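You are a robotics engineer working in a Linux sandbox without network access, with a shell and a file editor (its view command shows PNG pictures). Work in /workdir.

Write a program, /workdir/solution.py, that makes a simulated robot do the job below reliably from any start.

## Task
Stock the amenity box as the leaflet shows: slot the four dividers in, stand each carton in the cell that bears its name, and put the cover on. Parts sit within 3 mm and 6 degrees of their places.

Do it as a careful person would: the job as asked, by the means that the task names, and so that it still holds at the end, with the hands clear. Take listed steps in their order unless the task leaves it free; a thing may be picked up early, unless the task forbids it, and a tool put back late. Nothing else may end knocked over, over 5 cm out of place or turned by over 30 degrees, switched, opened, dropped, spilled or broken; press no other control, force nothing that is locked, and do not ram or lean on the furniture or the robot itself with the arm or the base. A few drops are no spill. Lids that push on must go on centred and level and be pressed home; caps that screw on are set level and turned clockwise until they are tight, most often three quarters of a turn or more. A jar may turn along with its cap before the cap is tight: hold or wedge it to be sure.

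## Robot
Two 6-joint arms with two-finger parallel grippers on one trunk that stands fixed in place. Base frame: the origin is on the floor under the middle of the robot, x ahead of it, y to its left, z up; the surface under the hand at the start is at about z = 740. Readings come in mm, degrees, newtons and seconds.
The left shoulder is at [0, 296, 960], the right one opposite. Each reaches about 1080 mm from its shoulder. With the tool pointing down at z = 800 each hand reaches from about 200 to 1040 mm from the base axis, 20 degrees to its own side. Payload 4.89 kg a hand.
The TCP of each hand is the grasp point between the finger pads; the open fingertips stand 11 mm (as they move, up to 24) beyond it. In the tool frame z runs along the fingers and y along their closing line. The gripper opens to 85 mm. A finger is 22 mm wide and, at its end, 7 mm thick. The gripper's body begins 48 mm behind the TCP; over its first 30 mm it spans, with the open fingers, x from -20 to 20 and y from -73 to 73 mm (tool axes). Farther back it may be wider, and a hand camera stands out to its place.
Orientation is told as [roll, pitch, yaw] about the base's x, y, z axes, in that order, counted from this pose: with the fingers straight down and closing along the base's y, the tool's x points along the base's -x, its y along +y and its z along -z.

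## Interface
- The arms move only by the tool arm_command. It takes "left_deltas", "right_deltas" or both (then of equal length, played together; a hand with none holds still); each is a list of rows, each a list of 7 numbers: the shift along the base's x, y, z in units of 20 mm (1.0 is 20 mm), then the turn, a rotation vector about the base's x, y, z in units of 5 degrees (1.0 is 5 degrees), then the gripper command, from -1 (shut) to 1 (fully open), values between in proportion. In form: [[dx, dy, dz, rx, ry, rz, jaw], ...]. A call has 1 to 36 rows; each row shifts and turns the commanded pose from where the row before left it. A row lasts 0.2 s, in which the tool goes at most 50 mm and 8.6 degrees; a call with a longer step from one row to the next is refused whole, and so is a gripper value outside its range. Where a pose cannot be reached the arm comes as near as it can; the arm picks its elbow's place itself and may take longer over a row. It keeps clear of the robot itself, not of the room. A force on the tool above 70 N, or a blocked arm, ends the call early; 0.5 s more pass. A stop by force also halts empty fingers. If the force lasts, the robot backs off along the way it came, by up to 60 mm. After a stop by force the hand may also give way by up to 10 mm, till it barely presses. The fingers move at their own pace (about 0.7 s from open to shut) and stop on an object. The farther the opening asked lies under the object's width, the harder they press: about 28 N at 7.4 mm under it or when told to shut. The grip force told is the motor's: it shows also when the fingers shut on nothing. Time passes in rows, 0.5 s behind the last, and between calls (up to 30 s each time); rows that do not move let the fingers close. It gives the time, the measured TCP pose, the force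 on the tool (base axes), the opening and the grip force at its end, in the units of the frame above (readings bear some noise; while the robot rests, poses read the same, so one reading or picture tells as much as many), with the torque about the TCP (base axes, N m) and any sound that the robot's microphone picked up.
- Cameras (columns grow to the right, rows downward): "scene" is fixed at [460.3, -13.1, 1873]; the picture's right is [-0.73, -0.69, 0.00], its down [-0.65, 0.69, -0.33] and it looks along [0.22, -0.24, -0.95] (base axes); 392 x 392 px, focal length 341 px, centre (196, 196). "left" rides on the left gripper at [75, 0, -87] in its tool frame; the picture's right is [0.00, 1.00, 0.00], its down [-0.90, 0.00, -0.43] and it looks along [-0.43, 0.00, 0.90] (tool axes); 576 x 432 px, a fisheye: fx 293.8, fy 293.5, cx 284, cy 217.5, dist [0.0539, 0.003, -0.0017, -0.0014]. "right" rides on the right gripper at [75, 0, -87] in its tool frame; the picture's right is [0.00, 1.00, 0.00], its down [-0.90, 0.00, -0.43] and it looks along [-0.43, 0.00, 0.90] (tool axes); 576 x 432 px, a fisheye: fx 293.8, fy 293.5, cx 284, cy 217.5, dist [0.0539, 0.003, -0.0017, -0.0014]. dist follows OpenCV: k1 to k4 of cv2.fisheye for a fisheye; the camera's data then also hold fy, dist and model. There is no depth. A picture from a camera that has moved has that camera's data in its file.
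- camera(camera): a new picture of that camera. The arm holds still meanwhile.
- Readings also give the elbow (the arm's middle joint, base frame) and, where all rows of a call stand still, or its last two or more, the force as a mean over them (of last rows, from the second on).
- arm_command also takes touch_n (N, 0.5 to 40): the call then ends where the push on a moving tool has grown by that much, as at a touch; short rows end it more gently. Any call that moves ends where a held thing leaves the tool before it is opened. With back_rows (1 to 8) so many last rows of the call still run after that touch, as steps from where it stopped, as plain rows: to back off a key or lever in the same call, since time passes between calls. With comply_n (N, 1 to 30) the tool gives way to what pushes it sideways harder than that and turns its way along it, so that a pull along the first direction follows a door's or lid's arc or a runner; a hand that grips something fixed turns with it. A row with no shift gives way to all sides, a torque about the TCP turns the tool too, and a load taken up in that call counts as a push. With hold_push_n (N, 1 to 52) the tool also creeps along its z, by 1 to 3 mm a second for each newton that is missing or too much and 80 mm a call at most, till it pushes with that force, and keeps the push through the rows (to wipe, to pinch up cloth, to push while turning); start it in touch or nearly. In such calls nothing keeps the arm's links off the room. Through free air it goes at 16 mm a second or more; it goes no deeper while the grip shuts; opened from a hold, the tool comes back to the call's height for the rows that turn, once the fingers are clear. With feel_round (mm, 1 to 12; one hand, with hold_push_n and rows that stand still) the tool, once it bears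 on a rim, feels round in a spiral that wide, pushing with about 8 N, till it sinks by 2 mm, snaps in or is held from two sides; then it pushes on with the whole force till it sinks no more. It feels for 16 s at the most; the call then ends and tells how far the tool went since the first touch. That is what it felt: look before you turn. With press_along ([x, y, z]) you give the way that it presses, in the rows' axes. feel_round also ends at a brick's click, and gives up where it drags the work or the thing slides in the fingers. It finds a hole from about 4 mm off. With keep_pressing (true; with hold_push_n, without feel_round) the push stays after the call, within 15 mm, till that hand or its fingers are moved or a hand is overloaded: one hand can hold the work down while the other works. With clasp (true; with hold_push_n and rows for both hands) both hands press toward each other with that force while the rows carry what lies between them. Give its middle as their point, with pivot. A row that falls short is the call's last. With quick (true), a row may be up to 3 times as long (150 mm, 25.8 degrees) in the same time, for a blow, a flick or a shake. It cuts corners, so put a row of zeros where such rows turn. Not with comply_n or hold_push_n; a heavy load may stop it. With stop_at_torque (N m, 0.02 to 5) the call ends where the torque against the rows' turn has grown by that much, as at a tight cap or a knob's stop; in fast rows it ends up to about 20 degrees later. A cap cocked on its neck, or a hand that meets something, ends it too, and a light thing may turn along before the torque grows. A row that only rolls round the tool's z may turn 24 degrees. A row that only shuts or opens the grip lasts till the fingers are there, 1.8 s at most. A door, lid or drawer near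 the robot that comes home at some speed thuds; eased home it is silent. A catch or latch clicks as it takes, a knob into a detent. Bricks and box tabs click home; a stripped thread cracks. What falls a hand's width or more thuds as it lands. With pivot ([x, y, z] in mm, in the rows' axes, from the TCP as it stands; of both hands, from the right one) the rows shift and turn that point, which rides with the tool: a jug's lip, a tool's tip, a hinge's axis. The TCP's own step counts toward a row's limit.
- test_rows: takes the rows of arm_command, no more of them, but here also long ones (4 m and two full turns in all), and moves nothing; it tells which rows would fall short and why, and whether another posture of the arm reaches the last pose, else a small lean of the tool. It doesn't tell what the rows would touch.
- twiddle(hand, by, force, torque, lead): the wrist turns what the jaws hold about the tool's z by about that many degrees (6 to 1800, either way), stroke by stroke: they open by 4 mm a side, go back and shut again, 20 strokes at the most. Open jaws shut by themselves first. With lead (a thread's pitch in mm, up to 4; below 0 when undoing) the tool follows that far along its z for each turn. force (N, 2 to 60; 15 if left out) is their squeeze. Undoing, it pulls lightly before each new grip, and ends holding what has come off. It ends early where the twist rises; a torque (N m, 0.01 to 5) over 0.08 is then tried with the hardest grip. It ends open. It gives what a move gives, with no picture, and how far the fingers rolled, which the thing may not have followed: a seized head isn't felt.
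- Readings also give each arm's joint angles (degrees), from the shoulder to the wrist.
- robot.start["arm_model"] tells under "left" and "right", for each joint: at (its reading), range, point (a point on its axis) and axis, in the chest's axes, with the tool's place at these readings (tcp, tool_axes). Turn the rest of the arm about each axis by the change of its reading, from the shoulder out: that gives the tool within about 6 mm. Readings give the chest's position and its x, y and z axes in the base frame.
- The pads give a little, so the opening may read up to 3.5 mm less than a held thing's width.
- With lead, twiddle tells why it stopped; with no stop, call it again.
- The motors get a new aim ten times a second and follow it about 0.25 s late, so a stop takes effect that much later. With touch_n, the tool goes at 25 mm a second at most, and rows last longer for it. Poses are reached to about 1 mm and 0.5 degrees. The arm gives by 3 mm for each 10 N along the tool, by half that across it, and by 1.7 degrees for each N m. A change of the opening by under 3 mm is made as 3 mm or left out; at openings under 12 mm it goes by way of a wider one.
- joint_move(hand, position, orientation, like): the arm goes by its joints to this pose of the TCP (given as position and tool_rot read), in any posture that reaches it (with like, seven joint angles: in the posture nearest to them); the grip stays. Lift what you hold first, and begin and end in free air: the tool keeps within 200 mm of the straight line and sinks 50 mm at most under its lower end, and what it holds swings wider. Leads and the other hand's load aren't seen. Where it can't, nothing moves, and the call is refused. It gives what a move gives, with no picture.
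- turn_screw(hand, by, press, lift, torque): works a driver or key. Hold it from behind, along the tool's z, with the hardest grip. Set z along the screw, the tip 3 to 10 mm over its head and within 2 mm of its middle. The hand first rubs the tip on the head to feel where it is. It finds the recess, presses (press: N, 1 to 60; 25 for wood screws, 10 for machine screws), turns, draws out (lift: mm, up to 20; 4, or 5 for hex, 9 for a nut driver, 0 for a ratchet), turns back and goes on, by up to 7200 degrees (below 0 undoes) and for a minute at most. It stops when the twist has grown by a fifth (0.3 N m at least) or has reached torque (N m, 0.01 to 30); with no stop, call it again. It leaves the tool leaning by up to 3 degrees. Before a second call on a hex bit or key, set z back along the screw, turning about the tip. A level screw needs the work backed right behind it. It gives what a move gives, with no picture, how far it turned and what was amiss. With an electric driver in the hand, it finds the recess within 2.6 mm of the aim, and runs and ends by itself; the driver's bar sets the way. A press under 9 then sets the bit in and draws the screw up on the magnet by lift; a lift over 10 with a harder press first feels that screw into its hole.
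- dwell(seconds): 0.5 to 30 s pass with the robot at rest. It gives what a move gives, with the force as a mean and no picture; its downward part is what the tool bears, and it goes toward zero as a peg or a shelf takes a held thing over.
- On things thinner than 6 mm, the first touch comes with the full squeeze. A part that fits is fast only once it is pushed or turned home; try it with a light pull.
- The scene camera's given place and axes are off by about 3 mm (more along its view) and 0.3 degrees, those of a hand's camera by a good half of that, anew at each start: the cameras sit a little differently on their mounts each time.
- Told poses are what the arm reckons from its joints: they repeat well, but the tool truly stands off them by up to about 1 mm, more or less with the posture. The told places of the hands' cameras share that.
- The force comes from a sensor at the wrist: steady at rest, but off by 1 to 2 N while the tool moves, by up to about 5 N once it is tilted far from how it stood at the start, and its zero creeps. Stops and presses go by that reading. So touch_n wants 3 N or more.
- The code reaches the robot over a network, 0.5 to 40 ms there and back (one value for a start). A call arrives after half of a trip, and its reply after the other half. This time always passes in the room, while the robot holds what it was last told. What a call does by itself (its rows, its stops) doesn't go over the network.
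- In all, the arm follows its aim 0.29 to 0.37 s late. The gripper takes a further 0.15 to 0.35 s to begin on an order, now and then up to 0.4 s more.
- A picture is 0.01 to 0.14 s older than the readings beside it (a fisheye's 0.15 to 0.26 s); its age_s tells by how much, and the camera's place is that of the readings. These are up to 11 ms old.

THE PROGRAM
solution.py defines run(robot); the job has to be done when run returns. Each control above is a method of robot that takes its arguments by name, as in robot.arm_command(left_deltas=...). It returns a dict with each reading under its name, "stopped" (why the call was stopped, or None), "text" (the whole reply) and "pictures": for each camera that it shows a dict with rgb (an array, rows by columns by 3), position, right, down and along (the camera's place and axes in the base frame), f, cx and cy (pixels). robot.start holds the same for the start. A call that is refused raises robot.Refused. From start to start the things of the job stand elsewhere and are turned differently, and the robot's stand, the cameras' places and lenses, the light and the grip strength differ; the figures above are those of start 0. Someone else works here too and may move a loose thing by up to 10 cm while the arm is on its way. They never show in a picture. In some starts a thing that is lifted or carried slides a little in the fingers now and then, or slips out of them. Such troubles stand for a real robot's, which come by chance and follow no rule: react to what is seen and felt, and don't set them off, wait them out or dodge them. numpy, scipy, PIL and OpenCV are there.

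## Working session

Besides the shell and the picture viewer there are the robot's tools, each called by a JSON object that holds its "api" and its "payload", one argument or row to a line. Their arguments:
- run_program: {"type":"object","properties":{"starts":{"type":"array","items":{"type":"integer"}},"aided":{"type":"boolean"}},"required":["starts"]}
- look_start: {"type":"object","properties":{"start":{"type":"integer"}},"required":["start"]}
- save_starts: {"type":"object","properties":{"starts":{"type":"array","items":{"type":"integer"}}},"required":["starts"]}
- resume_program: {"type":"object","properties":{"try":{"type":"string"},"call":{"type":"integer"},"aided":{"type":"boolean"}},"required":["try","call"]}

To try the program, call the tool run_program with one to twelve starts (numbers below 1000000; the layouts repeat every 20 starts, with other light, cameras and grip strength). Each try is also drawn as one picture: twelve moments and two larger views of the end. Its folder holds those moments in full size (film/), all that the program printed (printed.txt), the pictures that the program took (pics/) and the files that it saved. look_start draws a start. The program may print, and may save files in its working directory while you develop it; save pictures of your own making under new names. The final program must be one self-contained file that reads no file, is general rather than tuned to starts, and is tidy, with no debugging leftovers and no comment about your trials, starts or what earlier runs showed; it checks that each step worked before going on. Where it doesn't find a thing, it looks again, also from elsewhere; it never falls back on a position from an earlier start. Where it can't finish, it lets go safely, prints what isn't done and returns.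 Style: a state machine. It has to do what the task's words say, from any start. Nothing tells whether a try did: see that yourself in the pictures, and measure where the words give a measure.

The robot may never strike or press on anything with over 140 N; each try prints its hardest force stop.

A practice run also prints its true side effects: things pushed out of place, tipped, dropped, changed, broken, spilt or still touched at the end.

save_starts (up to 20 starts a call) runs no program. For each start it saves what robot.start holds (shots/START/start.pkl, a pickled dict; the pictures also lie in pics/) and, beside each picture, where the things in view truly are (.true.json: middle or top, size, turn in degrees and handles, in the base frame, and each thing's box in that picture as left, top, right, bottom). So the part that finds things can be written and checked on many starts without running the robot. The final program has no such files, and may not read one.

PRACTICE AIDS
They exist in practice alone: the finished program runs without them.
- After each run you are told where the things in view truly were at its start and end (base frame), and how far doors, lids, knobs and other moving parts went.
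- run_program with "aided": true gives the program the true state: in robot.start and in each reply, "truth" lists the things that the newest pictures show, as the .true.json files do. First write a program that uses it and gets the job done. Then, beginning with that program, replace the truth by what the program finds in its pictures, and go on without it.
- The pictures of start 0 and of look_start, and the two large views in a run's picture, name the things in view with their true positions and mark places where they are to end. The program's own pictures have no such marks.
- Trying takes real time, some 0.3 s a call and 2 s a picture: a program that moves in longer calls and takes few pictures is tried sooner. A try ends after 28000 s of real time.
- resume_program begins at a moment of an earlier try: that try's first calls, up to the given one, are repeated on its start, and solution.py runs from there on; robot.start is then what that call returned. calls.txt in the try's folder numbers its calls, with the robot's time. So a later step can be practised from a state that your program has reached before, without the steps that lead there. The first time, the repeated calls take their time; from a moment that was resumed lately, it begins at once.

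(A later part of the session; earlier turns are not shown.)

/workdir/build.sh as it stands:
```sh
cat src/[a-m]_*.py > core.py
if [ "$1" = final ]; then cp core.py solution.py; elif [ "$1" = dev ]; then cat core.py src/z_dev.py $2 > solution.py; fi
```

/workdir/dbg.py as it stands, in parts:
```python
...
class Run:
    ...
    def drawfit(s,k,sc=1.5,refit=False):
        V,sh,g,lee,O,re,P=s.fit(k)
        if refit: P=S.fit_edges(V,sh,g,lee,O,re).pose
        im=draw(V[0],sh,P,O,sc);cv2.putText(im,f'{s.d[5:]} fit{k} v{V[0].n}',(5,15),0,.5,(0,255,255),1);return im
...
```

View /workdir/runs/011_start0/film.png

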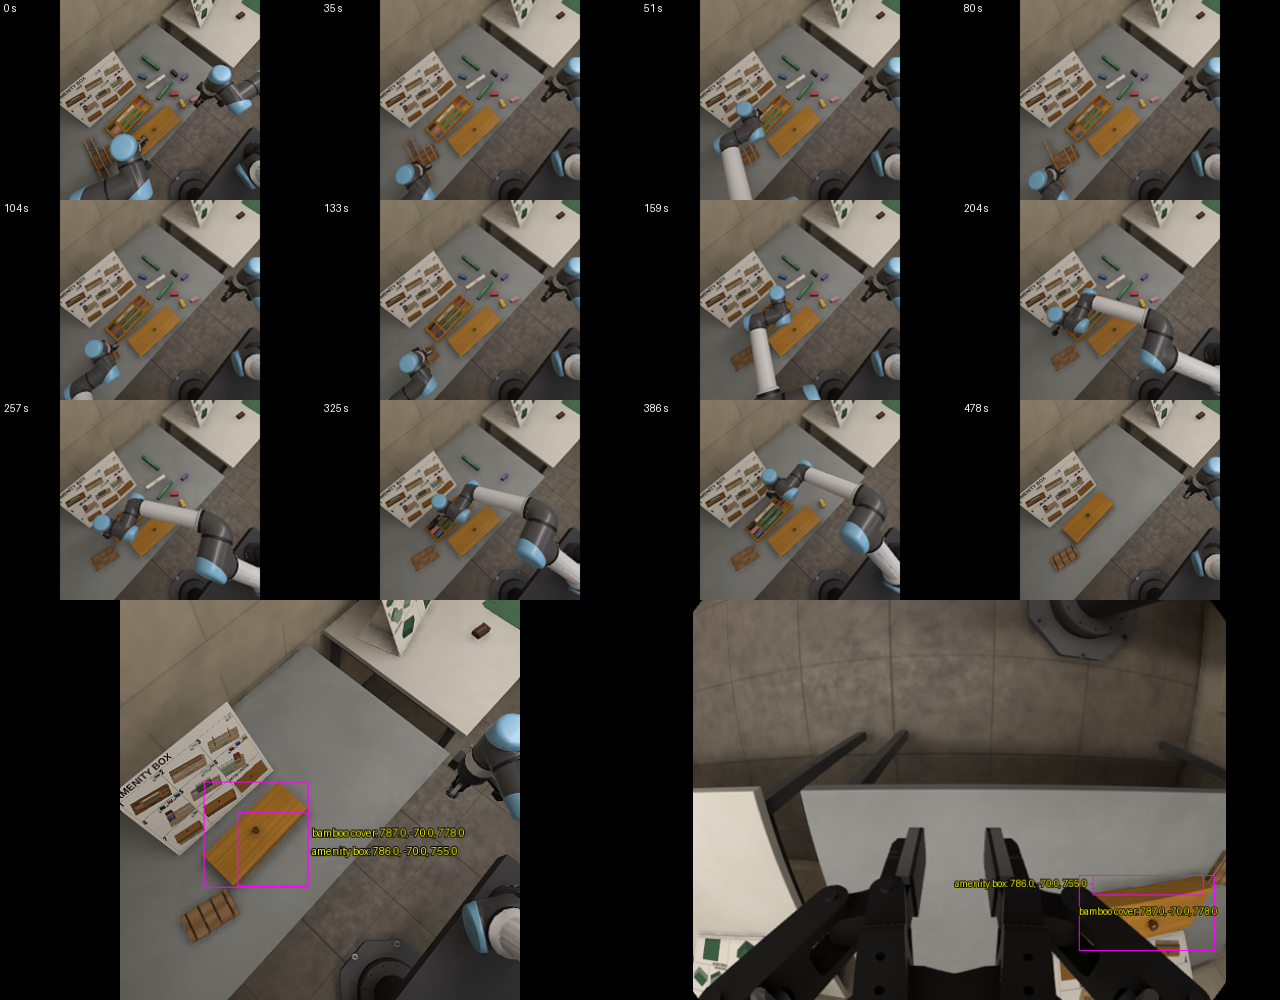

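```bash
cd /workdir && grep -v truth runs/011_start0/log.txt | awk '/on_choose shoe/{p=1} /on_choose cotton/{p=0} /on_choose cover/{p=1} p' | cut -c1-150 | grep -v look; grep -A3 "on_grasp.*CARRY" runs/011_start0/log.txt | grep -c . ; awk '/on_grasp/{p=1} /on_carry/{p=0} p' runs/011_start0/log.txt | grep fit | cut -c1-130
```

```text
== on_choose shoe sponge carton -> APPROACH
  l n26  -> 419.3 500.9 1019.0 -0.2 -0.1 -0.1 F[-0.5, -0.2, 0.2] T[0.0, -0.07, 0.0] w12.0 g0.0 t175.9 
  r n17  -> 782.2 -510.2 832.0 -4.7 0.3 0.1 F[-0.4, 0.0, 0.1] T[-0.01, -0.05, 0.0] w36.4 g0.0 t179.9 
  fit#118 v[22] 55 black sup 0.00 n0 at 782.2 -511.5 740.0 -4.9 0.0 0.0 d [0.0, 0.0, 0.0, 0.0, 0.0, 0.0] sx 8.00
  fit#119 v[22] 55 black sup 0.36 n37 at 780.9 -580.9 739.8 2.6 -0.0 0.0 d [4.7, 0.3, -0.2, 0.0, -0.0, -0.4] sx 0.30
  fit#120 v[22] 55 black sup 0.41 n34 at 780.2 -575.2 739.9 5.3 0.0 0.0 d [4.4, -3.0, -0.1, 0.0, 0.0, 2.3] sx 0.34
  fit#121 v[22] 55 black sup 0.77 n87 at 781.5 -588.0 739.1 2.2 -0.0 0.0 d [5.0, 2.2, -0.9, 0.0, -0.0, -0.8] sx 0.23
  fit#122 v[22] 55 black sup 0.36 n37 at 780.8 -581.0 739.8 2.6 -0.0 0.0 d [-4.3, 0.3, -0.2, 0.0, -0.0, -0.4] sx 0.30
  fit#123 v[22] 55 black sup 0.21 n22 at 771.5 -581.2 740.0 2.1 0.0 0.0 d [4.4, 0.5, 0.0, 0.0, 0.0, -0.9] sx 0.80
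== on_approach shoe sponge carton -> CHOOSE
== on_choose shoe sponge carton -> APPROACH
  r n6  -> 781.8 -587.3 832.5 2.1 0.3 0.1 F[0.3, 0.8, -0.2] T[-0.11, 0.07, 0.01] w36.4 g0.0 t182.0 
  fit#126 v[23] 55 black sup 0.87 n82 at 781.7 -587.3 739.3 2.4 -0.0 -0.0 d [0.3, 0.7, -0.7, -0.0, -0.0, 0.2] sx 0.28
  r n4  -> 782.4 -586.8 805.4 2.6 0.3 0.1 F[0.1, -0.1, 0.0] T[0.02, 0.01, 0.02] w36.4 g0.0 t183.5 
  fit#129 v[24] 55 black sup 0.81 n76 at 781.5 -587.4 739.2 2.3 -0.0 -0.0 d [-0.2, -0.1, -0.8, -0.0, -0.0, -0.1] sx 0.25
== on_approach shoe sponge carton -> GRASP
  r n1  -> 782.4 -586.8 805.5 2.6 0.3 0.1 F[-0.1, -0.2, 0.0] T[0.03, 0.0, 0.01] w36.4 g0.0 t184.4 
  r n9 {'touch_n': 6.0} -> 781.6 -586.7 786.9 2.6 0.3 0.1 F[0.2, 0.5, 0.1] T[-0.07, 0.03, 0.02] w36.4 g0.1 t186.9 
  r n4  -> 781.8 -586.8 786.8 2.6 0.3 0.1 F[-0.1, 0.2, 0.0] T[-0.02, -0.01, 0.0] w21.6 g9.9 t188.7 
  r n4  -> 781.9 -586.9 807.0 2.6 0.3 0.1 F[-0.6, 0.2, -0.6] T[-0.02, -0.06, 0.0] w21.6 g10.9 t190.2 
== on_grasp shoe sponge carton -> CARRY
  r n27  -> 821.1 51.0 836.2 -88.2 0.4 0.3 F[0.1, 0.7, 0.0] T[-0.1, 0.01, 0.0] w21.6 g10.4 t196.2 
  fit#132 v[25] 55 black sup 0.85 n50 at 820.9 50.8 787.6 -88.4 0.1 0.2 d [1.1, 0.4, -1.9, -0.1, 0.1, 0.1] sx 0.60
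  fit#133 v[25] 335 wood sup 0.67 n299 at 785.8 -70.8 739.3 -88.8 -0.2 -0.0 d [0.9, -1.0, -0.7, -0.0, -0.2, -0.2] sx 0.10
== on_carry shoe sponge carton -> INSERT
  r n1  -> 820.8 50.9 834.0 -88.2 0.4 0.3 F[0.0, 0.2, 0.3] T[-0.02, 0.0, 0.02] w21.6 g10.7 t197.2 
  r n30 {'touch_n': 5.0} -> 821.3 51.2 794.2 -88.2 0.3 0.3 F[-0.2, 0.0, 0.8] T[-0.05, -0.03, 0.02] w21.6 g9.9 t203.7 STOP
  r n4  -> 821.2 51.2 794.2 -88.7 0.3 0.3 F[0.0, 0.5, 0.1] T[-0.05, 0.03, 0.05] w29.2 g0.1 t205.6 
  r n10  -> 820.9 51.1 834.0 -88.7 0.3 0.3 F[-0.2, 0.6, -1.0] T[-0.07, -0.02, 0.0] w29.2 g0.0 t208.2 
== on_insert shoe sponge carton -> CHECK
  fit#136 v[26] 55 black sup 0.86 n67 at 820.8 51.3 746.9 -88.8 0.0 0.0 d [-0.7, 0.6, -0.6, 0.0, 0.0, 0.1] sx 0.31
== on_check shoe sponge carton -> CHOOSE
== on_choose cover -> APPROACH
  r n15  -> 604.3 -120.2 855.0 -5.2 -0.2 -0.1 F[0.2, 0.3, 0.1] T[0.0, 0.02, 0.0] w42.0 g0.1 t446.0 
  fit#256 v[59] 137 wood sup 0.82 n277 at 603.5 -120.3 738.4 174.9 -0.0 -0.1 d [0.3, 0.6, -1.6, -0.1, -0.0, -0.1] sx 0.08
  r n4  -> 604.5 -120.2 834.3 -5.2 -0.2 -0.1 F[0.1, 0.6, 1.0] T[-0.07, 0.01, 0.03] w42.0 g0.1 t447.6 
  fit#259 v[60] 137 wood sup 0.78 n252 at 605.0 -120.0 738.5 174.8 0.0 -0.0 d [-1.4, -0.4, -1.5, -0.0, 0.0, -0.1] sx 0.06
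== on_approach cover -> GRASP
  r n1  -> 605.8 -120.4 834.3 -5.2 -0.2 -0.1 F[-0.4, 0.1, 0.4] T[-0.02, -0.04, 0.01] w42.0 g0.1 t448.5 
  r n13 {'touch_n': 6.0} -> 605.5 -120.2 809.1 -5.2 -0.2 -0.1 F[-0.3, 0.7, 0.5] T[-0.07, -0.01, 0.03] w42.0 g0.1 t451.7 
  r n4  -> 605.4 -120.3 809.1 -5.2 -0.2 -0.1 F[-0.2, 0.5, 0.2] T[-0.01, -0.07, 0.09] w22.1 g27.6 t453.8 
  r n4  -> 605.1 -120.5 829.1 -5.2 -0.2 -0.1 F[-0.3, 0.0, -3.1] T[0.0, -0.04, 0.01] w22.1 g27.9 t455.2 
== on_grasp cover -> CARRY
  r n14  -> 822.3 -69.5 861.7 1.1 -0.2 -0.1 F[-0.6, 0.2, -2.6] T[-0.05, -0.08, 0.0] w22.1 g28.2 t458.6 
  fit#262 v[61] 137 wood sup 0.75 n187 at 820.3 -68.9 791.5 -178.7 0.1 0.1 d [1.3, 0.2, -1.4, 0.1, 0.1, 0.2] sx 0.07
  fit#263 v[61] 335 wood sup 0.99 n136 at 786.9 -69.5 740.0 -88.9 0.0 -0.0 d [0.0, 0.4, -0.0, -0.0, 0.0, -0.0] sx 1.09
== on_carry cover -> INSERT
  r n2  -> 788.6 -69.6 859.2 1.1 -0.2 -0.1 F[0.1, -0.1, -2.9] T[0.03, 0.03, 0.01] w22.1 g28.1 t459.8 
  r n2  -> 788.8 -69.7 859.4 1.0 -0.2 -0.1 F[0.2, -0.2, -3.2] T[0.04, 0.03, -0.01] w22.1 g28.2 t460.9 
  r n32 {'touch_n': 5.0} -> 789.3 -69.9 816.6 1.0 -0.2 -0.1 F[-0.4, 0.1, -1.5] T[0.1, 0.0, 0.07] w22.1 g28.1 t467.8 STOP
  r n4  -> 789.3 -69.9 816.6 1.0 -0.2 -0.1 F[0.1, -0.1, 1.0] T[0.05, 0.03, 0.02] w29.2 g0.2 t469.6 
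  r n10  -> 789.4 -69.9 856.0 1.0 -0.2 -0.1 F[0.0, 0.0, -0.4] T[0.0, 0.0, -0.01] w29.2 g0.0 t472.2 
== on_insert cover -> CHECK
  fit#266 v[62] 137 wood sup 0.92 n270 at 786.9 -70.0 746.0 1.3 -0.0 0.1 d [0.0, -0.5, -1.5, 0.1, -0.0, 0.2] sx 0.08
== on_check cover -> CHOOSE
== on_choose  -> FINISH
  r n20  -> 420.7 -499.5 1019.8 0.0 0.1 0.2 F[0.1, 0.1, 0.3] T[0.0, 0.03, 0.01] w29.2 g0.1 t477.0 
  l n1  -> 419.6 500.5 1019.0 -0.2 0.0 0.1 F[-0.6, 0.0, 0.4] T[-0.01, -0.08, -0.01] w12.0 g0.0 t477.8 
The box is stocked and covered.
== on_finish  -> DONE
69
  fit#59 v[6] 311 wood lit sup 0.91 n85 at 787.6 -48.9 777.2 -88.9 0.0 0.1 d [0.4, 0.2, 0.0, -0.0, -0.0, -0.0] sx 0.18
  fit#60 v[6] 335 wood sup 0.76 n268 at 786.9 -70.4 739.4 -88.6 -0.0 -0.0 d [-0.2, -0.8, -0.6, -0.0, -0.0, 0.1] sx 0.08
  fit#76 v[11] 311 wood lit sup 0.88 n82 at 786.5 -48.6 776.8 -88.7 0.2 0.0 d [0.4, -0.4, -0.1, 0.0, -0.0, -0.2] sx 0.18
  fit#77 v[11] 335 wood sup 0.69 n241 at 786.8 -70.3 739.2 -88.5 -0.0 0.0 d [0.0, 0.2, -0.8, 0.0, -0.0, 0.1] sx 0.09
  fit#89 v[15] 113 wood lit sup 0.98 n45 at 757.4 -15.3 776.7 1.0 -0.0 0.0 d [-0.4, -0.5, -1.0, 0.0, 0.1, -0.2] sx 0.25
  fit#90 v[15] 335 wood sup 0.55 n389 at 786.6 -70.1 738.7 -88.7 0.1 0.0 d [-0.3, -0.2, -1.3, 0.0, 0.1, -0.2] sx 0.14
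  fit#91 v[15] 335 wood sup 0.55 n391 at 786.6 -70.1 738.7 -88.7 0.1 0.0 d [-0.3, -0.2, -1.3, 0.0, 0.1, 0.3] sx 0.15
  fit#92 v[15] 335 wood sup 0.24 n129 at 799.0 -68.7 739.5 -88.8 -0.0 -0.0 d [-1.5, 3.2, -0.5, -0.0, -0.0, 0.2] sx 0.58
  fit#93 v[15] 335 wood sup 0.29 n145 at 779.7 -70.2 738.9 -88.7 0.0 0.0 d [-0.2, 1.9, -1.1, 0.0, 0.0, 0.3] sx 0.21
  fit#94 v[15] 335 wood sup 0.46 n326 at 786.5 -80.0 739.3 -88.7 0.1 -0.1 d [0.7, -0.5, -0.7, -0.1, 0.1, 0.3] sx 0.84
  fit#95 v[15] 335 wood sup 0.55 n389 at 786.7 -70.1 738.7 -88.7 0.1 0.0 d [8.7, -0.2, -1.3, 0.0, 0.1, 0.3] sx 0.14
  fit#107 v[19] 113 wood lit sup 0.88 n35 at 759.7 -126.7 777.4 1.0 -0.2 -0.1 d [-1.0, 0.4, 0.3, -0.0, 0.0, -0.1] sx 0.39
  fit#108 v[19] 335 wood sup 0.55 n360 at 786.8 -69.7 739.4 -88.6 0.1 -0.0 d [-0.4, 0.2, -0.6, -0.0, 0.1, 0.1] sx 0.17
  fit#132 v[25] 55 black sup 0.85 n50 at 820.9 50.8 787.6 -88.4 0.1 0.2 d [1.1, 0.4, -1.9, -0.1, 0.1, 0.1] sx 0.60
  fit#133 v[25] 335 wood sup 0.67 n299 at 785.8 -70.8 739.3 -88.8 -0.2 -0.0 d [0.9, -1.0, -0.7, -0.0, -0.2, -0.2] sx 0.10
  fit#145 v[29] 55 pink sup 0.98 n47 at 783.0 50.9 786.8 91.1 0.6 0.1 d [0.8, -0.0, -1.9, -0.0, 0.4, 0.0] sx 0.61
  fit#146 v[29] 55 pink sup 0.98 n48 at 783.0 51.0 786.6 90.9 0.5 0.1 d [-4.1, -0.1, -2.1, -0.0, 0.3, -0.1] sx 0.59
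  fit#147 v[29] 335 wood sup 0.72 n192 at 786.2 -69.9 739.7 -88.7 -0.0 0.0 d [-0.9, 0.5, -0.3, 0.0, -0.0, 0.1] sx 0.19
  fit#159 v[33] 55 blue sup 0.84 n43 at 746.9 51.1 787.3 90.8 -0.2 0.2 d [1.0, -0.1, -2.2, 0.0, -0.3, -0.3] sx 0.58
  fit#160 v[33] 335 wood sup 0.84 n211 at 786.0 -70.3 739.2 -88.9 -0.1 0.0 d [0.4, -0.2, -0.8, 0.0, -0.1, -0.2] sx 0.18
  fit#172 v[37] 160 white lit sup 1.00 n108 at 823.4 -69.6 787.3 91.4 -1.0 -0.0 d [0.2, -0.6, -2.1, 0.0, -1.0, 0.1] sx 0.16
  fit#173 v[37] 335 wood sup 0.91 n277 at 786.0 -69.8 739.4 -88.8 0.0 -0.1 d [-0.5, 0.0, -0.6, -0.1, 0.0, 0.2] sx 0.12
  fit#185 v[41] 160 green sup 1.00 n109 at 786.8 -71.5 787.1 91.2 0.9 -0.2 d [-1.4, -0.1, -1.9, 0.0, 0.7, 0.0] sx 0.17
  fit#186 v[41] 335 wood sup 0.69 n68 at 786.0 -70.5 739.8 -88.6 -0.0 0.0 d [0.8, -0.0, -0.2, 0.0, -0.0, 0.1] sx 0.26
  fit#198 v[45] 160 green sup 0.98 n108 at 749.0 -72.1 788.6 -88.8 -0.3 -0.0 d [0.3, -0.3, -1.6, 0.0, -0.3, -0.2] sx 0.19
  fit#199 v[45] 335 wood sup 1.00 n62 at 786.2 -70.3 740.0 -88.9 0.0 0.0 d [-0.2, 0.2, -0.0, 0.0, 0.0, -0.2] sx 1.97
  fit#211 v[49] 55 red sup 0.80 n40 at 827.5 -189.4 786.7 91.1 1.1 -0.0 d [0.9, -0.8, -2.1, -0.0, 1.3, -0.1] sx 0.65
  fit#212 v[49] 55 red sup 0.79 n41 at 827.6 -190.0 787.1 91.1 5.6 0.0 d [-4.7, -0.9, -1.7, 0.0, 5.8, -0.1] sx 0.72
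  fit#213 v[49] 55 red sup 0.88 n44 at 827.6 -189.7 787.0 91.1 1.3 -0.0 d [5.6, -0.8, -1.9, -0.0, 1.4, -0.0] sx 0.66
  fit#214 v[49] 55 red sup 0.64 n32 at 827.4 -188.5 788.3 91.4 -0.5 -0.0 d [-8.2, -0.7, -0.5, 0.0, -0.3, 0.2] sx 0.81
  fit#215 v[49] 55 red sup 0.21 n14 at 827.6 -201.8 787.8 91.3 -0.8 0.0 d [-1.5, -0.6, -1.0, 0.0, -0.7, 0.1] sx 2.01
  fit#216 v[49] 55 red sup 0.81 n42 at 827.6 -189.7 786.8 91.1 5.2 0.0 d [-14.4, -0.9, -2.0, 0.0, 5.4, -0.1] sx 0.72
  fit#217 v[49] 55 red sup 0.21 n14 at 827.7 -202.4 787.8 91.3 -0.1 0.0 d [2.9, -0.6, -1.0, 0.0, 0.1, 0.1] sx 2.04
  fit#218 v[49] 335 wood sup 0.76 n227 at 786.6 -69.6 739.5 -88.8 0.1 -0.0 d [-0.7, 0.4, -0.5, -0.0, 0.1, 0.1] sx 0.15
  fit#230 v[53] 55 purple sup 0.83 n43 at 790.0 -188.3 788.0 91.3 0.3 -0.1 d [0.5, -0.9, -1.9, -0.0, 0.3, -0.2] sx 0.64
  fit#231 v[53] 55 purple sup 0.83 n43 at 790.0 -188.4 788.1 91.3 0.6 -0.1 d [-4.5, -0.9, -1.9, -0.0, 0.6, -0.1] sx 0.63
  fit#232 v[53] 55 purple sup 0.83 n43 at 790.0 -188.4 788.0 91.3 0.7 -0.1 d [5.5, -0.9, -1.9, 0.0, 0.7, -0.2] sx 0.64
  fit#233 v[53] 55 purple sup 0.82 n41 at 790.0 -188.3 788.0 91.3 0.3 -0.2 d [-9.4, -0.9, -1.9, -0.0, 0.3, -0.2] sx 0.65
  fit#234 v[53] 55 purple sup 0.24 n16 at 790.1 -200.5 788.8 91.5 -0.8 -0.1 d [-1.6, -0.6, -1.1, 0.0, -0.8, -0.0] sx 2.00
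  fit#235 v[53] 55 purple sup 0.12 n6 at 789.2 -176.0 790.3 91.2 -0.3 -0.1 d [-2.1, -0.4, 0.3, 0.0, -0.3, -0.3] sx 2.54
  fit#236 v[53] 55 purple sup 0.26 n17 at 790.1 -199.6 789.0 91.4 -2.0 -0.1 d [4.3, -0.6, -0.9, 0.0, -2.0, -0.1] sx 0.77
  fit#237 v[53] 335 wood sup 0.68 n153 at 785.9 -69.5 739.9 -88.7 0.0 -0.0 d [-0.1, -0.6, -0.1, -0.0, 0.0, 0.1] sx 0.11
  fit#249 v[57] 55 yellow sup 0.79 n46 at 752.8 -190.4 788.8 90.9 0.1 0.2 d [-0.2, -0.8, -1.4, 0.1, 0.1, -0.4] sx 0.44
  fit#250 v[57] 335 wood sup 0.93 n66 at 786.5 -69.5 740.0 -88.8 0.0 0.0 d [-0.0, 0.5, -0.0, 0.0, 0.0, -0.2] sx 8.00
  fit#262 v[61] 137 wood sup 0.75 n187 at 820.3 -68.9 791.5 -178.7 0.1 0.1 d [1.3, 0.2, -1.4, 0.1, 0.1, 0.2] sx 0.07
  fit#263 v[61] 335 wood sup 0.99 n136 at 786.9 -69.5 740.0 -88.9 0.0 -0.0 d [0.0, 0.4, -0.0, -0.0, 0.0, -0.0] sx 1.09
```

{"api": "run_program", "payload": {
  "starts": [1,2,3,4,5,6,7,8],
  "aided": true
}}

```text
start 1: the program ran to its end; ended at 209 s after 113 calls; force stops 0; side effects: none; picture: runs/012_start1/film.png
truly, at the start (base frame, mm): amenity box middle [712.0, 101.0, 755.0], turned 78.0 degrees; long divider middle [641.0, 449.0, 756.0], turned 9.0 degrees; short divider middle [655.0, 366.0, 756.0], turned 9.0 degrees; long divider middle [648.0, 407.0, 756.0], turned 9.0 degrees; short divider middle [662.0, 324.0, 756.0], turned 9.0 degrees; shower cap carton middle [566.0, -214.0, 757.0], turned -6.0 degrees; cotton buds carton middle [573.0, -316.0, 757.0], turned 42.0 degrees; shoe sponge carton middle [695.0, -369.0, 757.0], turned 174.0 degrees; dental kit carton middle [492.0, -202.0, 757.0], turned -93.0 degrees; dental kit carton middle [819.0, -254.0, 757.0], turned 32.0 degrees; comb carton middle [689.0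, -224.0, 757.0], turned -97.0 degrees; sewing kit carton middle [587.0, -415.0, 757.0], turned 145.0 degrees; ear plugs carton middle [554.0, -121.0, 757.0], turned -31.0 degrees; hand cream carton middle [501.0, -335.0, 757.0], turned 115.0 degrees; bamboo cover middle [511.0, 101.0, 771.0], turned -90.0 degrees; divider stand middle [652.0, 387.0, 746.0], turned -81.0 degrees
truly, at the end (base frame, mm): amenity box middle [712.0, 101.0, 755.0], turned 78.0 degrees; long divider middle [730.0, 97.0, 758.0], turned 77.0 degrees; short divider middle [731.0, 186.0, 758.0], turned -12.0 degrees; long divider middle [695.0, 105.0, 758.0], turned 78.0 degrees; short divider middle [694.0, 16.0, 758.0], turned -12.0 degrees; shower cap carton middle [566.0, -214.0, 757.0], turned -6.0 degrees; cotton buds carton middle [573.0, -316.0, 757.0], turned 42.0 degrees; shoe sponge carton middle [735.0, -440.0, 757.0], turned 166.0 degrees; dental kit carton middle [492.0, -202.0, 757.0], turned -93.0 degrees; dental kit carton middle [819.0, -254.0, 757.0], turned 32.0 degrees; comb carton middle [689.0, -224.0, 757.0], turned -97.0 degrees; sewing kit carton middle [587.0, -415.0, 757.0], turned 145.0 degrees; ear plugs carton middle [554.0, -121.0, 757.0], turned -31.0 degrees; hand cream carton middle [501.0, -335.0, 757.0], turned 115.0 degrees; bamboo cover middle [511.0, 101.0, 771.0], turned -90.0 degrees; divider stand middle [652.0, 386.0, 746.0], turned -81.0 degrees
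Not done: shoe sponge carton, cotton buds carton, shower cap carton, comb carton, dental kit carton, dental kit carton, hand cream carton, ear plugs carton, sewing kit carton, cover

start 2: the program ran to its end; ended at 118 s after 74 calls; force stops 0; side effects: ab long1 is still touched; picture: runs/012_start2/film.png
truly, at the start (base frame, mm): amenity box middle [780.0, -91.0, 755.0], turned -91.0 degrees; long divider middle [714.0, 292.0, 756.0], turned 14.0 degrees; short divider middle [734.0, 210.0, 756.0], turned 14.0 degrees; long divider middle [724.0, 251.0, 756.0], turned 14.0 degrees; short divider middle [744.0, 169.0, 756.0], turned 14.0 degrees; shower cap carton middle [997.0, -355.0, 757.0], turned -77.0 degrees; cotton buds carton middle [534.0, -423.0, 757.0], turned -30.0 degrees; shoe sponge carton middle [644.0, -520.0, 757.0], turned -75.0 degrees; dental kit carton middle [722.0, -368.0, 757.0], turned -81.0 degrees; dental kit carton middle [890.0, -431.0, 757.0], turned -99.0 degrees; comb carton middle [816.0, -385.0, 757.0], turned -90.0 degrees; sewing kit carton middle [605.0, -445.0, 757.0], turned 95.0 degrees; ear plugs carton middle [556.0, -316.0, 757.0], turned 176.0 degrees; hand cream carton middle [726.0, -539.0, 757.0], turned -173.0 degrees; bamboo cover middle [614.0, -99.0, 771.0], turned -91.0 degrees; divider stand middle [729.0, 231.0, 746.0], turned -76.0 degrees
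truly, at the end (base frame, mm): amenity box middle [781.0, -99.0, 755.0], turned -90.0 degrees; long divider middle [714.0, 292.0, 756.0], turned 14.0 degrees; short divider middle [734.0, 210.0, 756.0], turned 14.0 degrees; long divider middle [490.0, 501.0, 989.0], turned 0.0 degrees; short divider middle [744.0, 169.0, 756.0], turned 14.0 degrees; shower cap carton middle [997.0, -355.0, 757.0], turned -77.0 degrees; cotton buds carton middle [534.0, -423.0, 757.0], turned -30.0 degrees; shoe sponge carton middle [644.0, -520.0, 757.0], turned -75.0 degrees; dental kit carton middle [722.0, -368.0, 757.0], turned -81.0 degrees; dental kit carton middle [890.0, -431.0, 757.0], turned -99.0 degrees; comb carton middle [816.0, -385.0, 757.0], turned -90.0 degrees; sewing kit carton middle [605.0, -445.0, 757.0], turned 95.0 degrees; ear plugs carton middle [556.0, -316.0, 757.0], turned 176.0 degrees; hand cream carton middle [726.0, -539.0, 757.0], turned -173.0 degrees; bamboo cover middle [614.0, -99.0, 771.0], turned -91.0 degrees
Not done: first long divider, second long divider, first short divider, second short divider, shoe sponge carton, cotton buds carton, shower cap carton, comb carton, dental kit carton, dental kit carton, hand cream carton, ear plugs carton, sewing kit carton, cover

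start 3: the program ran to its end; ended at 481 s after 263 calls; force stops 0; side effects: none; picture: runs/012_start3/film.png
truly, at the start (base frame, mm): amenity box middle [590.0, -50.0, 755.0], turned -90.0 degrees; long divider middle [500.0, 303.0, 756.0], turned -2.0 degrees; short divider middle [497.0, 219.0, 756.0], turned -2.0 degrees; long divider middle [498.0, 261.0, 756.0], turned -2.0 degrees; short divider middle [496.0, 177.0, 756.0], turned -2.0 degrees; shower cap carton middle [627.0, -250.0, 757.0], turned -9.0 degrees; cotton buds carton middle [360.0, -480.0, 757.0], turned 4.0 degrees; shoe sponge carton middle [394.0, -389.0, 757.0], turned -76.0 degrees; dental kit carton middle [404.0, -278.0, 757.0], turned -6.0 degrees; dental kit carton middle [722.0, -143.0, 757.0], turned 86.0 degrees; comb carton middle [553.0, -367.0, 757.0], turned 33.0 degrees; sewing kit carton middle [438.0, -519.0, 757.0], turned -103.0 degrees; ear plugs carton middle [743.0, -288.0, 757.0], turned 2.0 degrees; hand cream carton middle [733.0, -474.0, 757.0], turned 49.0 degrees; bamboo cover middle [422.0, -31.0, 771.0], turned -95.0 degrees; divider stand middle [498.0, 240.0, 746.0], turned -92.0 degrees
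truly, at the end (base frame, mm): amenity box middle [590.0, -49.0, 755.0], turned -90.0 degrees; long divider middle [572.0, -49.0, 758.0], turned -90.0 degrees; short divider middle [591.0, -136.0, 758.0], turned 0.0 degrees; long divider middle [609.0, -49.0, 758.0], turned -90.0 degrees; short divider middle [590.0, 37.0, 758.0], turned 0.0 degrees; shower cap carton middle [552.0, 72.0, 764.0], turned -90.0 degrees; dental kit carton middle [590.0, -49.0, 764.0], turned -90.0 degrees; dental kit carton middle [553.0, -49.0, 764.0], turned 90.0 degrees; comb carton middle [627.0, -49.0, 764.0], turned 90.0 degrees; ear plugs carton middle [590.0, -170.0, 764.0], turned 90.0 degrees; hand cream carton middle [628.0, -170.0, 764.0], turned 90.0 degrees; bamboo cover middle [590.0, -49.0, 778.0], turned -90.0 degrees; divider stand middle [498.0, 239.0, 746.0], turned -92.0 degrees
The box is stocked and covered.

start 4: the program ran to its end; ended at 151 s after 101 calls; force stops 0; side effects: ab long0 is still touched; picture: runs/012_start4/film.png
truly, at the start (base frame, mm): amenity box middle [794.0, -4.0, 755.0], turned -91.0 degrees; long divider middle [675.0, 353.0, 756.0], turned 23.0 degrees; short divider middle [707.0, 275.0, 756.0], turned 23.0 degrees; long divider middle [691.0, 314.0, 756.0], turned 23.0 degrees; short divider middle [723.0, 237.0, 756.0], turned 23.0 degrees; shower cap carton middle [608.0, -255.0, 757.0], turned 82.0 degrees; cotton buds carton middle [966.0, -247.0, 757.0], turned -87.0 degrees; shoe sponge carton middle [674.0, -254.0, 757.0], turned -90.0 degrees; dental kit carton middle [949.0, -394.0, 757.0], turned -59.0 degrees; dental kit carton middle [851.0, -409.0, 757.0], turned 100.0 degrees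; comb carton middle [910.0, -83.0, 757.0], turned 92.0 degrees; sewing kit carton middle [642.0, -360.0, 757.0], turned 144.0 degrees; ear plugs carton middle [753.0, -410.0, 757.0], turned 113.0 degrees; hand cream carton middle [668.0, -547.0, 757.0], turned -141.0 degrees; bamboo cover middle [602.0, 1.0, 771.0], turned -94.0 degrees; divider stand middle [699.0, 295.0, 746.0], turned -67.0 degrees
truly, at the end (base frame, mm): amenity box middle [793.0, 36.0, 755.0], turned -93.0 degrees; long divider middle [488.0, 499.0, 990.0], turned 0.0 degrees; short divider middle [707.0, 275.0, 756.0], turned 23.0 degrees; long divider middle [812.0, 35.0, 758.0], turned 87.0 degrees; short divider middle [723.0, 237.0, 756.0], turned 23.0 degrees; shower cap carton middle [608.0, -255.0, 757.0], turned 82.0 degrees; cotton buds carton middle [966.0, -247.0, 757.0], turned -87.0 degrees; shoe sponge carton middle [674.0, -254.0, 757.0], turned -90.0 degrees; dental kit carton middle [949.0, -394.0, 757.0], turned -59.0 degrees; dental kit carton middle [851.0, -409.0, 757.0], turned 100.0 degrees; comb carton middle [910.0, -83.0, 757.0], turned 92.0 degrees; sewing kit carton middle [642.0, -360.0, 757.0], turned 144.0 degrees; ear plugs carton middle [753.0, -410.0, 757.0], turned 113.0 degrees; hand cream carton middle [668.0, -547.0, 757.0], turned -141.0 degrees; bamboo cover middle [602.0, 1.0, 771.0], turned -94.0 degrees; divider stand middle [699.0, 295.0, 746.0], turned -67.0 degrees
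Not done: second long divider, first short divider, second short divider, shoe sponge carton, cotton buds carton, shower cap carton, comb carton, dental kit carton, dental kit carton, hand cream carton, ear plugs carton, sewing kit carton, cover

start 5: the program ran to its end; ended at 124 s after 81 calls; force stops 0; side effects: ab long1 is still touched; picture: runs/012_start5/film.png
truly, at the start (base frame, mm): amenity box middle [739.0, 92.0, 755.0], turned -93.0 degrees; long divider middle [778.0, 515.0, 756.0], turned 3.0 degrees; short divider middle [782.0, 431.0, 756.0], turned 3.0 degrees; long divider middle [780.0, 473.0, 756.0], turned 3.0 degrees; short divider middle [784.0, 389.0, 756.0], turned 3.0 degrees; shower cap carton middle [869.0, 12.0, 757.0], turned -164.0 degrees; cotton buds carton middle [577.0, -324.0, 757.0], turned -78.0 degrees; shoe sponge carton middle [560.0, -435.0, 757.0], turned 60.0 degrees; dental kit carton middle [738.0, -405.0, 757.0], turned 53.0 degrees; dental kit carton middle [881.0, -224.0, 757.0], turned 82.0 degrees; comb carton middle [742.0, -244.0, 757.0], turned -170.0 degrees; sewing kit carton middle [504.0, -309.0, 757.0], turned -148.0 degrees; ear plugs carton middle [594.0, -203.0, 757.0], turned -43.0 degrees; hand cream carton middle [484.0, -116.0, 757.0], turned -72.0 degrees; bamboo cover middle [535.0, 171.0, 771.0], turned -90.0 degrees; divider stand middle [781.0, 452.0, 746.0], turned -87.0 degrees
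truly, at the end (base frame, mm): amenity box middle [742.0, 125.0, 755.0], turned -92.0 degrees; long divider middle [778.0, 515.0, 756.0], turned 3.0 degrees; short divider middle [782.0, 431.0, 756.0], turned 3.0 degrees; long divider middle [488.0, 499.0, 990.0], turned 0.0 degrees; short divider middle [784.0, 389.0, 756.0], turned 3.0 degrees; shower cap carton middle [869.0, 12.0, 757.0], turned -164.0 degrees; cotton buds carton middle [577.0, -324.0, 757.0], turned -78.0 degrees; shoe sponge carton middle [560.0, -435.0, 757.0], turned 60.0 degrees; dental kit carton middle [738.0, -405.0, 757.0], turned 53.0 degrees; dental kit carton middle [881.0, -224.0, 757.0], turned 82.0 degrees; comb carton middle [742.0, -244.0, 757.0], turned -170.0 degrees; sewing kit carton middle [504.0, -309.0, 757.0], turned -148.0 degrees; ear plugs carton middle [594.0, -203.0, 757.0], turned -43.0 degrees; hand cream carton middle [484.0, -116.0, 757.0], turned -72.0 degrees; bamboo cover middle [535.0, 171.0, 771.0], turned -90.0 degrees
Not done: first long divider, second long divider, first short divider, second short divider, shoe sponge carton, cotton buds carton, shower cap carton, comb carton, dental kit carton, dental kit carton, hand cream carton, ear plugs carton, sewing kit carton, cover

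start 6: the program ran to its end; ended at 148 s after 95 calls; force stops 0; side effects: ab long0 is still touched; picture: runs/012_start6/film.png
truly, at the start (base frame, mm): amenity box middle [759.0, 74.0, 755.0], turned 102.0 degrees; long divider middle [753.0, 466.0, 756.0], turned -9.0 degrees; short divider middle [740.0, 383.0, 756.0], turned -9.0 degrees; long divider middle [747.0, 424.0, 756.0], turned -9.0 degrees; short divider middle [733.0, 342.0, 756.0], turned -9.0 degrees; shower cap carton middle [662.0, -397.0, 757.0], turned 125.0 degrees; cotton buds carton middle [522.0, -452.0, 757.0], turned -111.0 degrees; shoe sponge carton middle [512.0, -304.0, 757.0], turned 21.0 degrees; dental kit carton middle [968.0, -210.0, 757.0], turned -104.0 degrees; dental kit carton middle [748.0, -190.0, 757.0], turned 47.0 degrees; comb carton middle [754.0, -387.0, 757.0], turned -69.0 degrees; sewing kit carton middle [595.0, -138.0, 757.0], turned -164.0 degrees; ear plugs carton middle [600.0, -325.0, 757.0], turned -78.0 degrees; hand cream carton middle [604.0, -204.0, 757.0], turned 39.0 degrees; bamboo cover middle [543.0, 89.0, 771.0], turned -89.0 degrees; divider stand middle [743.0, 404.0, 746.0], turned -99.0 degrees
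truly, at the end (base frame, mm): amenity box middle [760.0, 72.0, 755.0], turned 102.0 degrees; long divider middle [489.0, 500.0, 987.0], turned 0.0 degrees; short divider middle [740.0, 383.0, 756.0], turned -9.0 degrees; long divider middle [742.0, 69.0, 758.0], turned -78.0 degrees; short divider middle [733.0, 342.0, 756.0], turned -9.0 degrees; shower cap carton middle [662.0, -397.0, 757.0], turned 125.0 degrees; cotton buds carton middle [522.0, -452.0, 757.0], turned -111.0 degrees; shoe sponge carton middle [512.0, -304.0, 757.0], turned 21.0 degrees; dental kit carton middle [968.0, -210.0, 757.0], turned -104.0 degrees; dental kit carton middle [748.0, -190.0, 757.0], turned 47.0 degrees; comb carton middle [754.0, -387.0, 757.0], turned -69.0 degrees; sewing kit carton middle [595.0, -138.0, 757.0], turned -164.0 degrees; ear plugs carton middle [600.0, -325.0, 757.0], turned -78.0 degrees; hand cream carton middle [604.0, -204.0, 757.0], turned 39.0 degrees; bamboo cover middle [543.0, 89.0, 771.0], turned -89.0 degrees; divider stand middle [743.0, 404.0, 746.0], turned -99.0 degrees
Not done: second long divider, first short divider, second short divider, shoe sponge carton, cotton buds carton, shower cap carton, comb carton, dental kit carton, dental kit carton, hand cream carton, ear plugs carton, sewing kit carton, cover

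start 7: the program ran to its end; ended at 166 s after 102 calls; force stops 0; side effects: ab long0 is still touched; picture: runs/012_start7/film.png
truly, at the start (base frame, mm): amenity box middle [603.0, 128.0, 755.0], turned -97.0 degrees; long divider middle [563.0, 514.0, 756.0], turned -7.0 degrees; short divider middle [553.0, 430.0, 756.0], turned -7.0 degrees; long divider middle [558.0, 472.0, 756.0], turned -7.0 degrees; short divider middle [548.0, 389.0, 756.0], turned -7.0 degrees; shower cap carton middle [363.0, -161.0, 757.0], turned 149.0 degrees; cotton buds carton middle [505.0, -216.0, 757.0], turned -59.0 degrees; shoe sponge carton middle [615.0, -396.0, 757.0], turned 89.0 degrees; dental kit carton middle [752.0, -267.0, 757.0], turned -75.0 degrees; dental kit carton middle [640.0, -181.0, 757.0], turned -89.0 degrees; comb carton middle [582.0, -166.0, 757.0], turned -95.0 degrees; sewing kit carton middle [394.0, -324.0, 757.0], turned 72.0 degrees; ear plugs carton middle [532.0, -335.0, 757.0], turned 24.0 degrees; hand cream carton middle [440.0, -212.0, 757.0], turned -76.0 degrees; bamboo cover middle [393.0, 86.0, 771.0], turned -93.0 degrees; divider stand middle [555.0, 451.0, 746.0], turned -97.0 degrees
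truly, at the end (base frame, mm): amenity box middle [603.0, 128.0, 755.0], turned -97.0 degrees; long divider middle [491.0, 501.0, 994.0], turned 0.0 degrees; short divider middle [553.0, 430.0, 756.0], turned -6.0 degrees; long divider middle [621.0, 126.0, 758.0], turned 83.0 degrees; short divider middle [548.0, 388.0, 756.0], turned -6.0 degrees; shower cap carton middle [363.0, -161.0, 757.0], turned 149.0 degrees; cotton buds carton middle [505.0, -216.0, 757.0], turned -59.0 degrees; shoe sponge carton middle [615.0, -396.0, 757.0], turned 89.0 degrees; dental kit carton middle [752.0, -267.0, 757.0], turned -75.0 degrees; dental kit carton middle [640.0, -181.0, 757.0], turned -89.0 degrees; comb carton middle [582.0, -166.0, 757.0], turned -95.0 degrees; sewing kit carton middle [394.0, -324.0, 757.0], turned 72.0 degrees; ear plugs carton middle [532.0, -335.0, 757.0], turned 24.0 degrees; hand cream carton middle [440.0, -212.0, 757.0], turned -76.0 degrees; bamboo cover middle [393.0, 86.0, 771.0], turned -93.0 degrees; divider stand middle [555.0, 451.0, 746.0], turned -96.0 degrees
Not done: second long divider, first short divider, second short divider, shoe sponge carton, cotton buds carton, shower cap carton, comb carton, dental kit carton, dental kit carton, hand cream carton, ear plugs carton, sewing kit carton, cover

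start 8: the program ran to its end; ended at 476 s after 233 calls; force stops 0; side effects: none; picture: runs/012_start8/film.png
truly, at the start (base frame, mm): amenity box middle [707.0, -63.0, 755.0], turned 82.0 degrees; long divider middle [744.0, 307.0, 756.0], turned -2.0 degrees; short divider middle [741.0, 223.0, 756.0], turned -2.0 degrees; long divider middle [743.0, 265.0, 756.0], turned -2.0 degrees; short divider middle [740.0, 181.0, 756.0], turned -2.0 degrees; shower cap carton middle [463.0, -284.0, 757.0], turned -101.0 degrees; cotton buds carton middle [554.0, -285.0, 757.0], turned -104.0 degrees; shoe sponge carton middle [558.0, -398.0, 757.0], turned 146.0 degrees; dental kit carton middle [707.0, -393.0, 757.0], turned -2.0 degrees; dental kit carton middle [796.0, -309.0, 757.0], turned 167.0 degrees; comb carton middle [680.0, -533.0, 757.0], turned 23.0 degrees; sewing kit carton middle [556.0, -475.0, 757.0], turned 149.0 degrees; ear plugs carton middle [653.0, -309.0, 757.0], turned 74.0 degrees; hand cream carton middle [446.0, -451.0, 757.0], turned -81.0 degrees; bamboo cover middle [514.0, -25.0, 771.0], turned -94.0 degrees; divider stand middle [742.0, 244.0, 746.0], turned -92.0 degrees
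truly, at the end (base frame, mm): amenity box middle [707.0, -63.0, 755.0], turned 82.0 degrees; long divider middle [725.0, -66.0, 758.0], turned 82.0 degrees; short divider middle [719.0, 23.0, 758.0], turned -8.0 degrees; long divider middle [688.0, -60.0, 758.0], turned 82.0 degrees; short divider middle [695.0, -149.0, 758.0], turned -8.0 degrees; dental kit carton middle [706.0, -62.0, 764.0], turned 83.0 degrees; dental kit carton middle [744.0, -67.0, 764.0], turned -98.0 degrees; ear plugs carton middle [722.0, 56.0, 764.0], turned 83.0 degrees; bamboo cover middle [705.0, -62.0, 778.0], turned -98.0 degrees
The box is stocked and covered.
```

```bash
cd /workdir && cat > lg.sh <<'E'
# usage: lg.sh rundir from-pattern nlines
awk -v pat="$2" -v n="$3" '$0~pat&&!p{p=1} p&&c<n&&!/look/&&!(/^  [lr] n[123] /){c++; print}' runs/$1/log.txt | sed -e 's/ T\[[^]]*\]//; s/ t[0-9.]* *$//; s/\.0\b//g; s/, /,/g; s/{.touch_n.: \([0-9]*\)}/T\1/' | cut -c1-150
E
sh lg.sh 012_start2 "on_grasp first long" 32; echo; sh lg.sh 012_start4 "on_grasp second long" 22; echo;  sh lg.sh 012_start5 "on_grasp first long" 16
```

```text
== on_grasp first long divider -> CARRY
  l n21  -> 780.5 0.5 813.1 -90.4 -0.2 0.2 F[-0.4,0.4,-0.2] w5.1 g37.4
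  truth [([780,-91,755],-91,0),([714,292,756],14,0),([780,-69,780],-90,6)]
  fit#54 v[6] 311 wood lit sup 0.92 n84 at 780.8 -71.1 777.9 -90.2 -0.2 0.1 d [0.2,-0,-0.1,0,0,0.3] sx 0.18
  fit#55 v[6] 335 wood sup 0.78 n270 at 780.1 -91.3 740.1 -90.6 0 -0 d [-1.5,-0.4,0.1,-0,0,0] sx 0.08
== on_carry first long divider -> INSERT
  l n22 T5 -> 799.6 -20 800.5 -90.9 -0.6 0.2 F[-0.3,0.8,1.2] w4.9 g36.9 t63.6 STOP
== on_insert first long divider -> CARRY
  l n4  -> 780.8 1.7 812.7 -90.9 -0.2 0.2 F[0.4,0,-0.5] w4.9 g37.1
  truth [([780,-94,755],-91,0),([714,292,756],14,0),([780,-68,781],-91,5)]
  fit#58 v[7] 311 wood lit sup 0.96 n87 at 780.1 -69.7 777.6 -91 -0.2 0.1 d [-0,-0.3,0.1,0,0,-0.2] sx 0.19
  fit#59 v[7] 335 wood sup 0.78 n276 at 780.2 -94.3 739.9 -90.6 0 -0 d [3,0.2,-0.1,-0,0,0] sx 0.08
== on_carry first long divider -> INSERT
  l n22 T5 -> 800.2 -23.3 800.6 -90.7 -0.4 -0 F[-0.4,0.2,0.5] w4.9 g37.2 t73.5 STOP
== on_insert first long divider -> CARRY
  l n4  -> 781.1 -0.7 813.3 -90.6 0 0 F[0.1,0.3,-0.3] w4.9 g37.7
  truth [([780,-94,755],-91,0),([714,292,756],14,0),([780,-70,782],-91,5)]
  fit#62 v[8] 311 wood lit sup 0.92 n84 at 780.6 -72.1 777.6 -90.6 0.1 -0.1 d [0.1,0,0,-0,0,0] sx 0.17
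  fit#63 v[8] 335 wood sup 0.76 n273 at 780.5 -94.9 740.1 -90.6 0 -0 d [0.6,0.3,0.1,-0,0,0.1] sx 0.08
== on_carry first long divider -> INSERT
  l n22 T5 -> 799.8 -24 800.3 -90.5 -0.3 0.1 F[-0.6,0.8,1.6] w4.9 g37.1 t81.3 STOP
== on_insert first long divider -> CARRY
  l n4  -> 781.4 -1.4 812.8 -90.5 -0.2 0.1 F[0.1,0.6,-0.2] w4.9 g36.9
  truth [([780,-96,755],-91,0),([714,292,756],14,0),([780,-71,782],-90,4)]
  fit#66 v[9] 311 wood lit sup 0.93 n85 at 780.7 -72.8 777.6 -90.5 -0.1 -0.1 d [0,-0,0,0,0,-0] sx 0.17
  fit#67 v[9] 335 wood sup 0.79 n280 at 780.6 -96.6 739.9 -90.6 0 -0 d [1.7,0.1,-0.1,-0,0,-0] sx 0.08
== on_carry first long divider -> INSERT
  l n22 T5 -> 799.9 -25.4 800.3 -90.5 -0.2 0.1 F[-0.3,0.7,0.5] w4.9 g37.6 t87.3 STOP
== on_insert first long divider -> CARRY
  l n4  -> 781.8 -3.5 812.6 -90.5 -0.2 0.1 F[0,0.1,-0.3] w4.9 g36.6
  truth [([780,-97,755],-91,0),([714,292,756],14,0),([781,-73,782],-90,4)]
  fit#70 v[10] 311 wood lit sup 0.93 n85 at 781.6 -74.9 777.4 -90.6 -0.1 -0.1 d [-0.1,-0.1,-0,0,0,-0] sx 0.18

== on_grasp second long divider -> CARRY
  l n22  -> 792.3 -97.5 814.3 88.9 0.2 0 F[1.1,-0.5,-0.1] w4.8 g36
  truth [([794,-4,755],-91,0),([794,-27,789],89,0),([813,-5,758],89,0)]
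  fit#68 v[10] 311 wood lit sup 0.97 n92 at 793.9 -26.9 777.8 88.7 -0 0 d [0.7,0.1,0.1,-0,-0,0.1] sx 0.19
  fit#69 v[10] 335 wood sup 0.65 n223 at 794.4 -4.2 739.5 -91.4 0 -0 d [0.2,-0.1,-0.5,-0,0,0] sx 0.08
== on_carry second long divider -> INSERT
  l n22 T5 -> 774.1 -74.4 804.3 88.9 0.5 -0 F[0.6,0.7,-0.7] w4.8 g36.2 t90.6 STOP
== on_insert second long divider -> CARRY
  l n4  -> 792.8 -97 814.4 88.9 0.6 -0.1 F[0.6,-0.5,-0.1] w4.8 g36
  truth [([794,-4,755],-91,0),([794,-27,788],89,1),([813,-5,758],89,0)]
  fit#72 v[11] 311 wood lit sup 0.96 n91 at 794.1 -26.9 777.4 88.7 0.3 -0 d [-0,0,0.1,-0,-0,0] sx 0.19
  fit#73 v[11] 335 wood sup 0.64 n222 at 794.3 -4.3 739.4 -91.4 0 -0 d [0.1,-0.1,-0.6,-0,0,-0] sx 0.07
== on_carry second long divider -> INSERT
  l n22 T5 -> 773.9 -74.5 803.7 88.7 0.2 -0.2 F[0.2,0.9,0] w4.8 g36.5 t101.9 STOP
== on_insert second long divider -> CARRY
  l n4  -> 792.6 -97.2 813.9 88.7 0.3 -0.2 F[0.9,-0.2,-0.4] w4.8 g36.6
  truth [([794,-4,755],-91,0),([794,-27,788],89,1),([813,-5,758],89,0)]
  fit#76 v[12] 311 wood lit sup 0.96 n91 at 794.5 -26.7 778 88.5 0.1 -0.2 d [0,0,0.2,-0,0,0] sx 0.18
  fit#77 v[12] 335 wood sup 0.65 n226 at 794.4 -4.3 739.7 -91.3 0 -0 d [0,0.1,-0.3,-0,0,0.1] sx 0.07
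== on_carry second long divider -> INSERT
  l n22 T5 -> 774.4 -74.3 802.4 88.7 0.3 -0.2 F[-0.1,0,-0.6] w4.8 g36.3 t108.4 STOP
== on_insert second long divider -> CARRY

== on_grasp first long divider -> CARRY
  l n22  -> 735.6 -0.9 813.2 87.5 0.2 -0.2 F[0.9,0.4,0] w4.9 g36.8
  truth [([739,92,755],-93,0),([778,515,756],3,0),([739,68,788],87,0)]
  fit#40 v[6] 311 wood lit sup 0.93 n88 at 739.2 68.6 777.4 87.5 0.2 -0.2 d [-0.2,-0.1,0,0,-0,0] sx 0.19
  fit#41 v[6] 335 wood sup 0.67 n237 at 739.7 92.1 739.5 -92.4 0 0 d [-0.8,0.1,-0.5,0,0,-0.1] sx 0.07
== on_carry first long divider -> INSERT
  l n22 T5 -> 755.3 21.2 803.1 87.5 0.2 -0.2 F[0.7,0.7,-0.1] w4.9 g37 t53.7 STOP
== on_insert first long divider -> CARRY
  l n4  -> 735.7 0.1 813 87.5 0.2 -0.2 F[0.7,0.1,-0.4] w4.9 g36.8
  truth [([739,92,755],-93,0),([778,515,756],3,0),([739,69,787],87,1)]
  fit#44 v[7] 311 wood lit sup 0.94 n89 at 739.1 69.6 777.3 87.5 0.2 -0.2 d [-0.1,0,0.2,-0,0,0] sx 0.19
  fit#45 v[7] 335 wood sup 0.68 n238 at 739.8 92.2 739.5 -92.5 -0 0 d [-0.1,0.1,-0.5,0,-0,-0] sx 0.07
== on_carry first long divider -> INSERT
  l n22 T5 -> 755.6 21.6 801.2 87.5 0.3 0 F[0.9,0.8,-1.3] w4.9 g37.6 t62 STOP
== on_insert first long divider -> CARRY
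  l n4  -> 735.8 0 813.9 87.5 -0.1 0.1 F[0.3,0.5,-0.3] w4.9 g37.6
```

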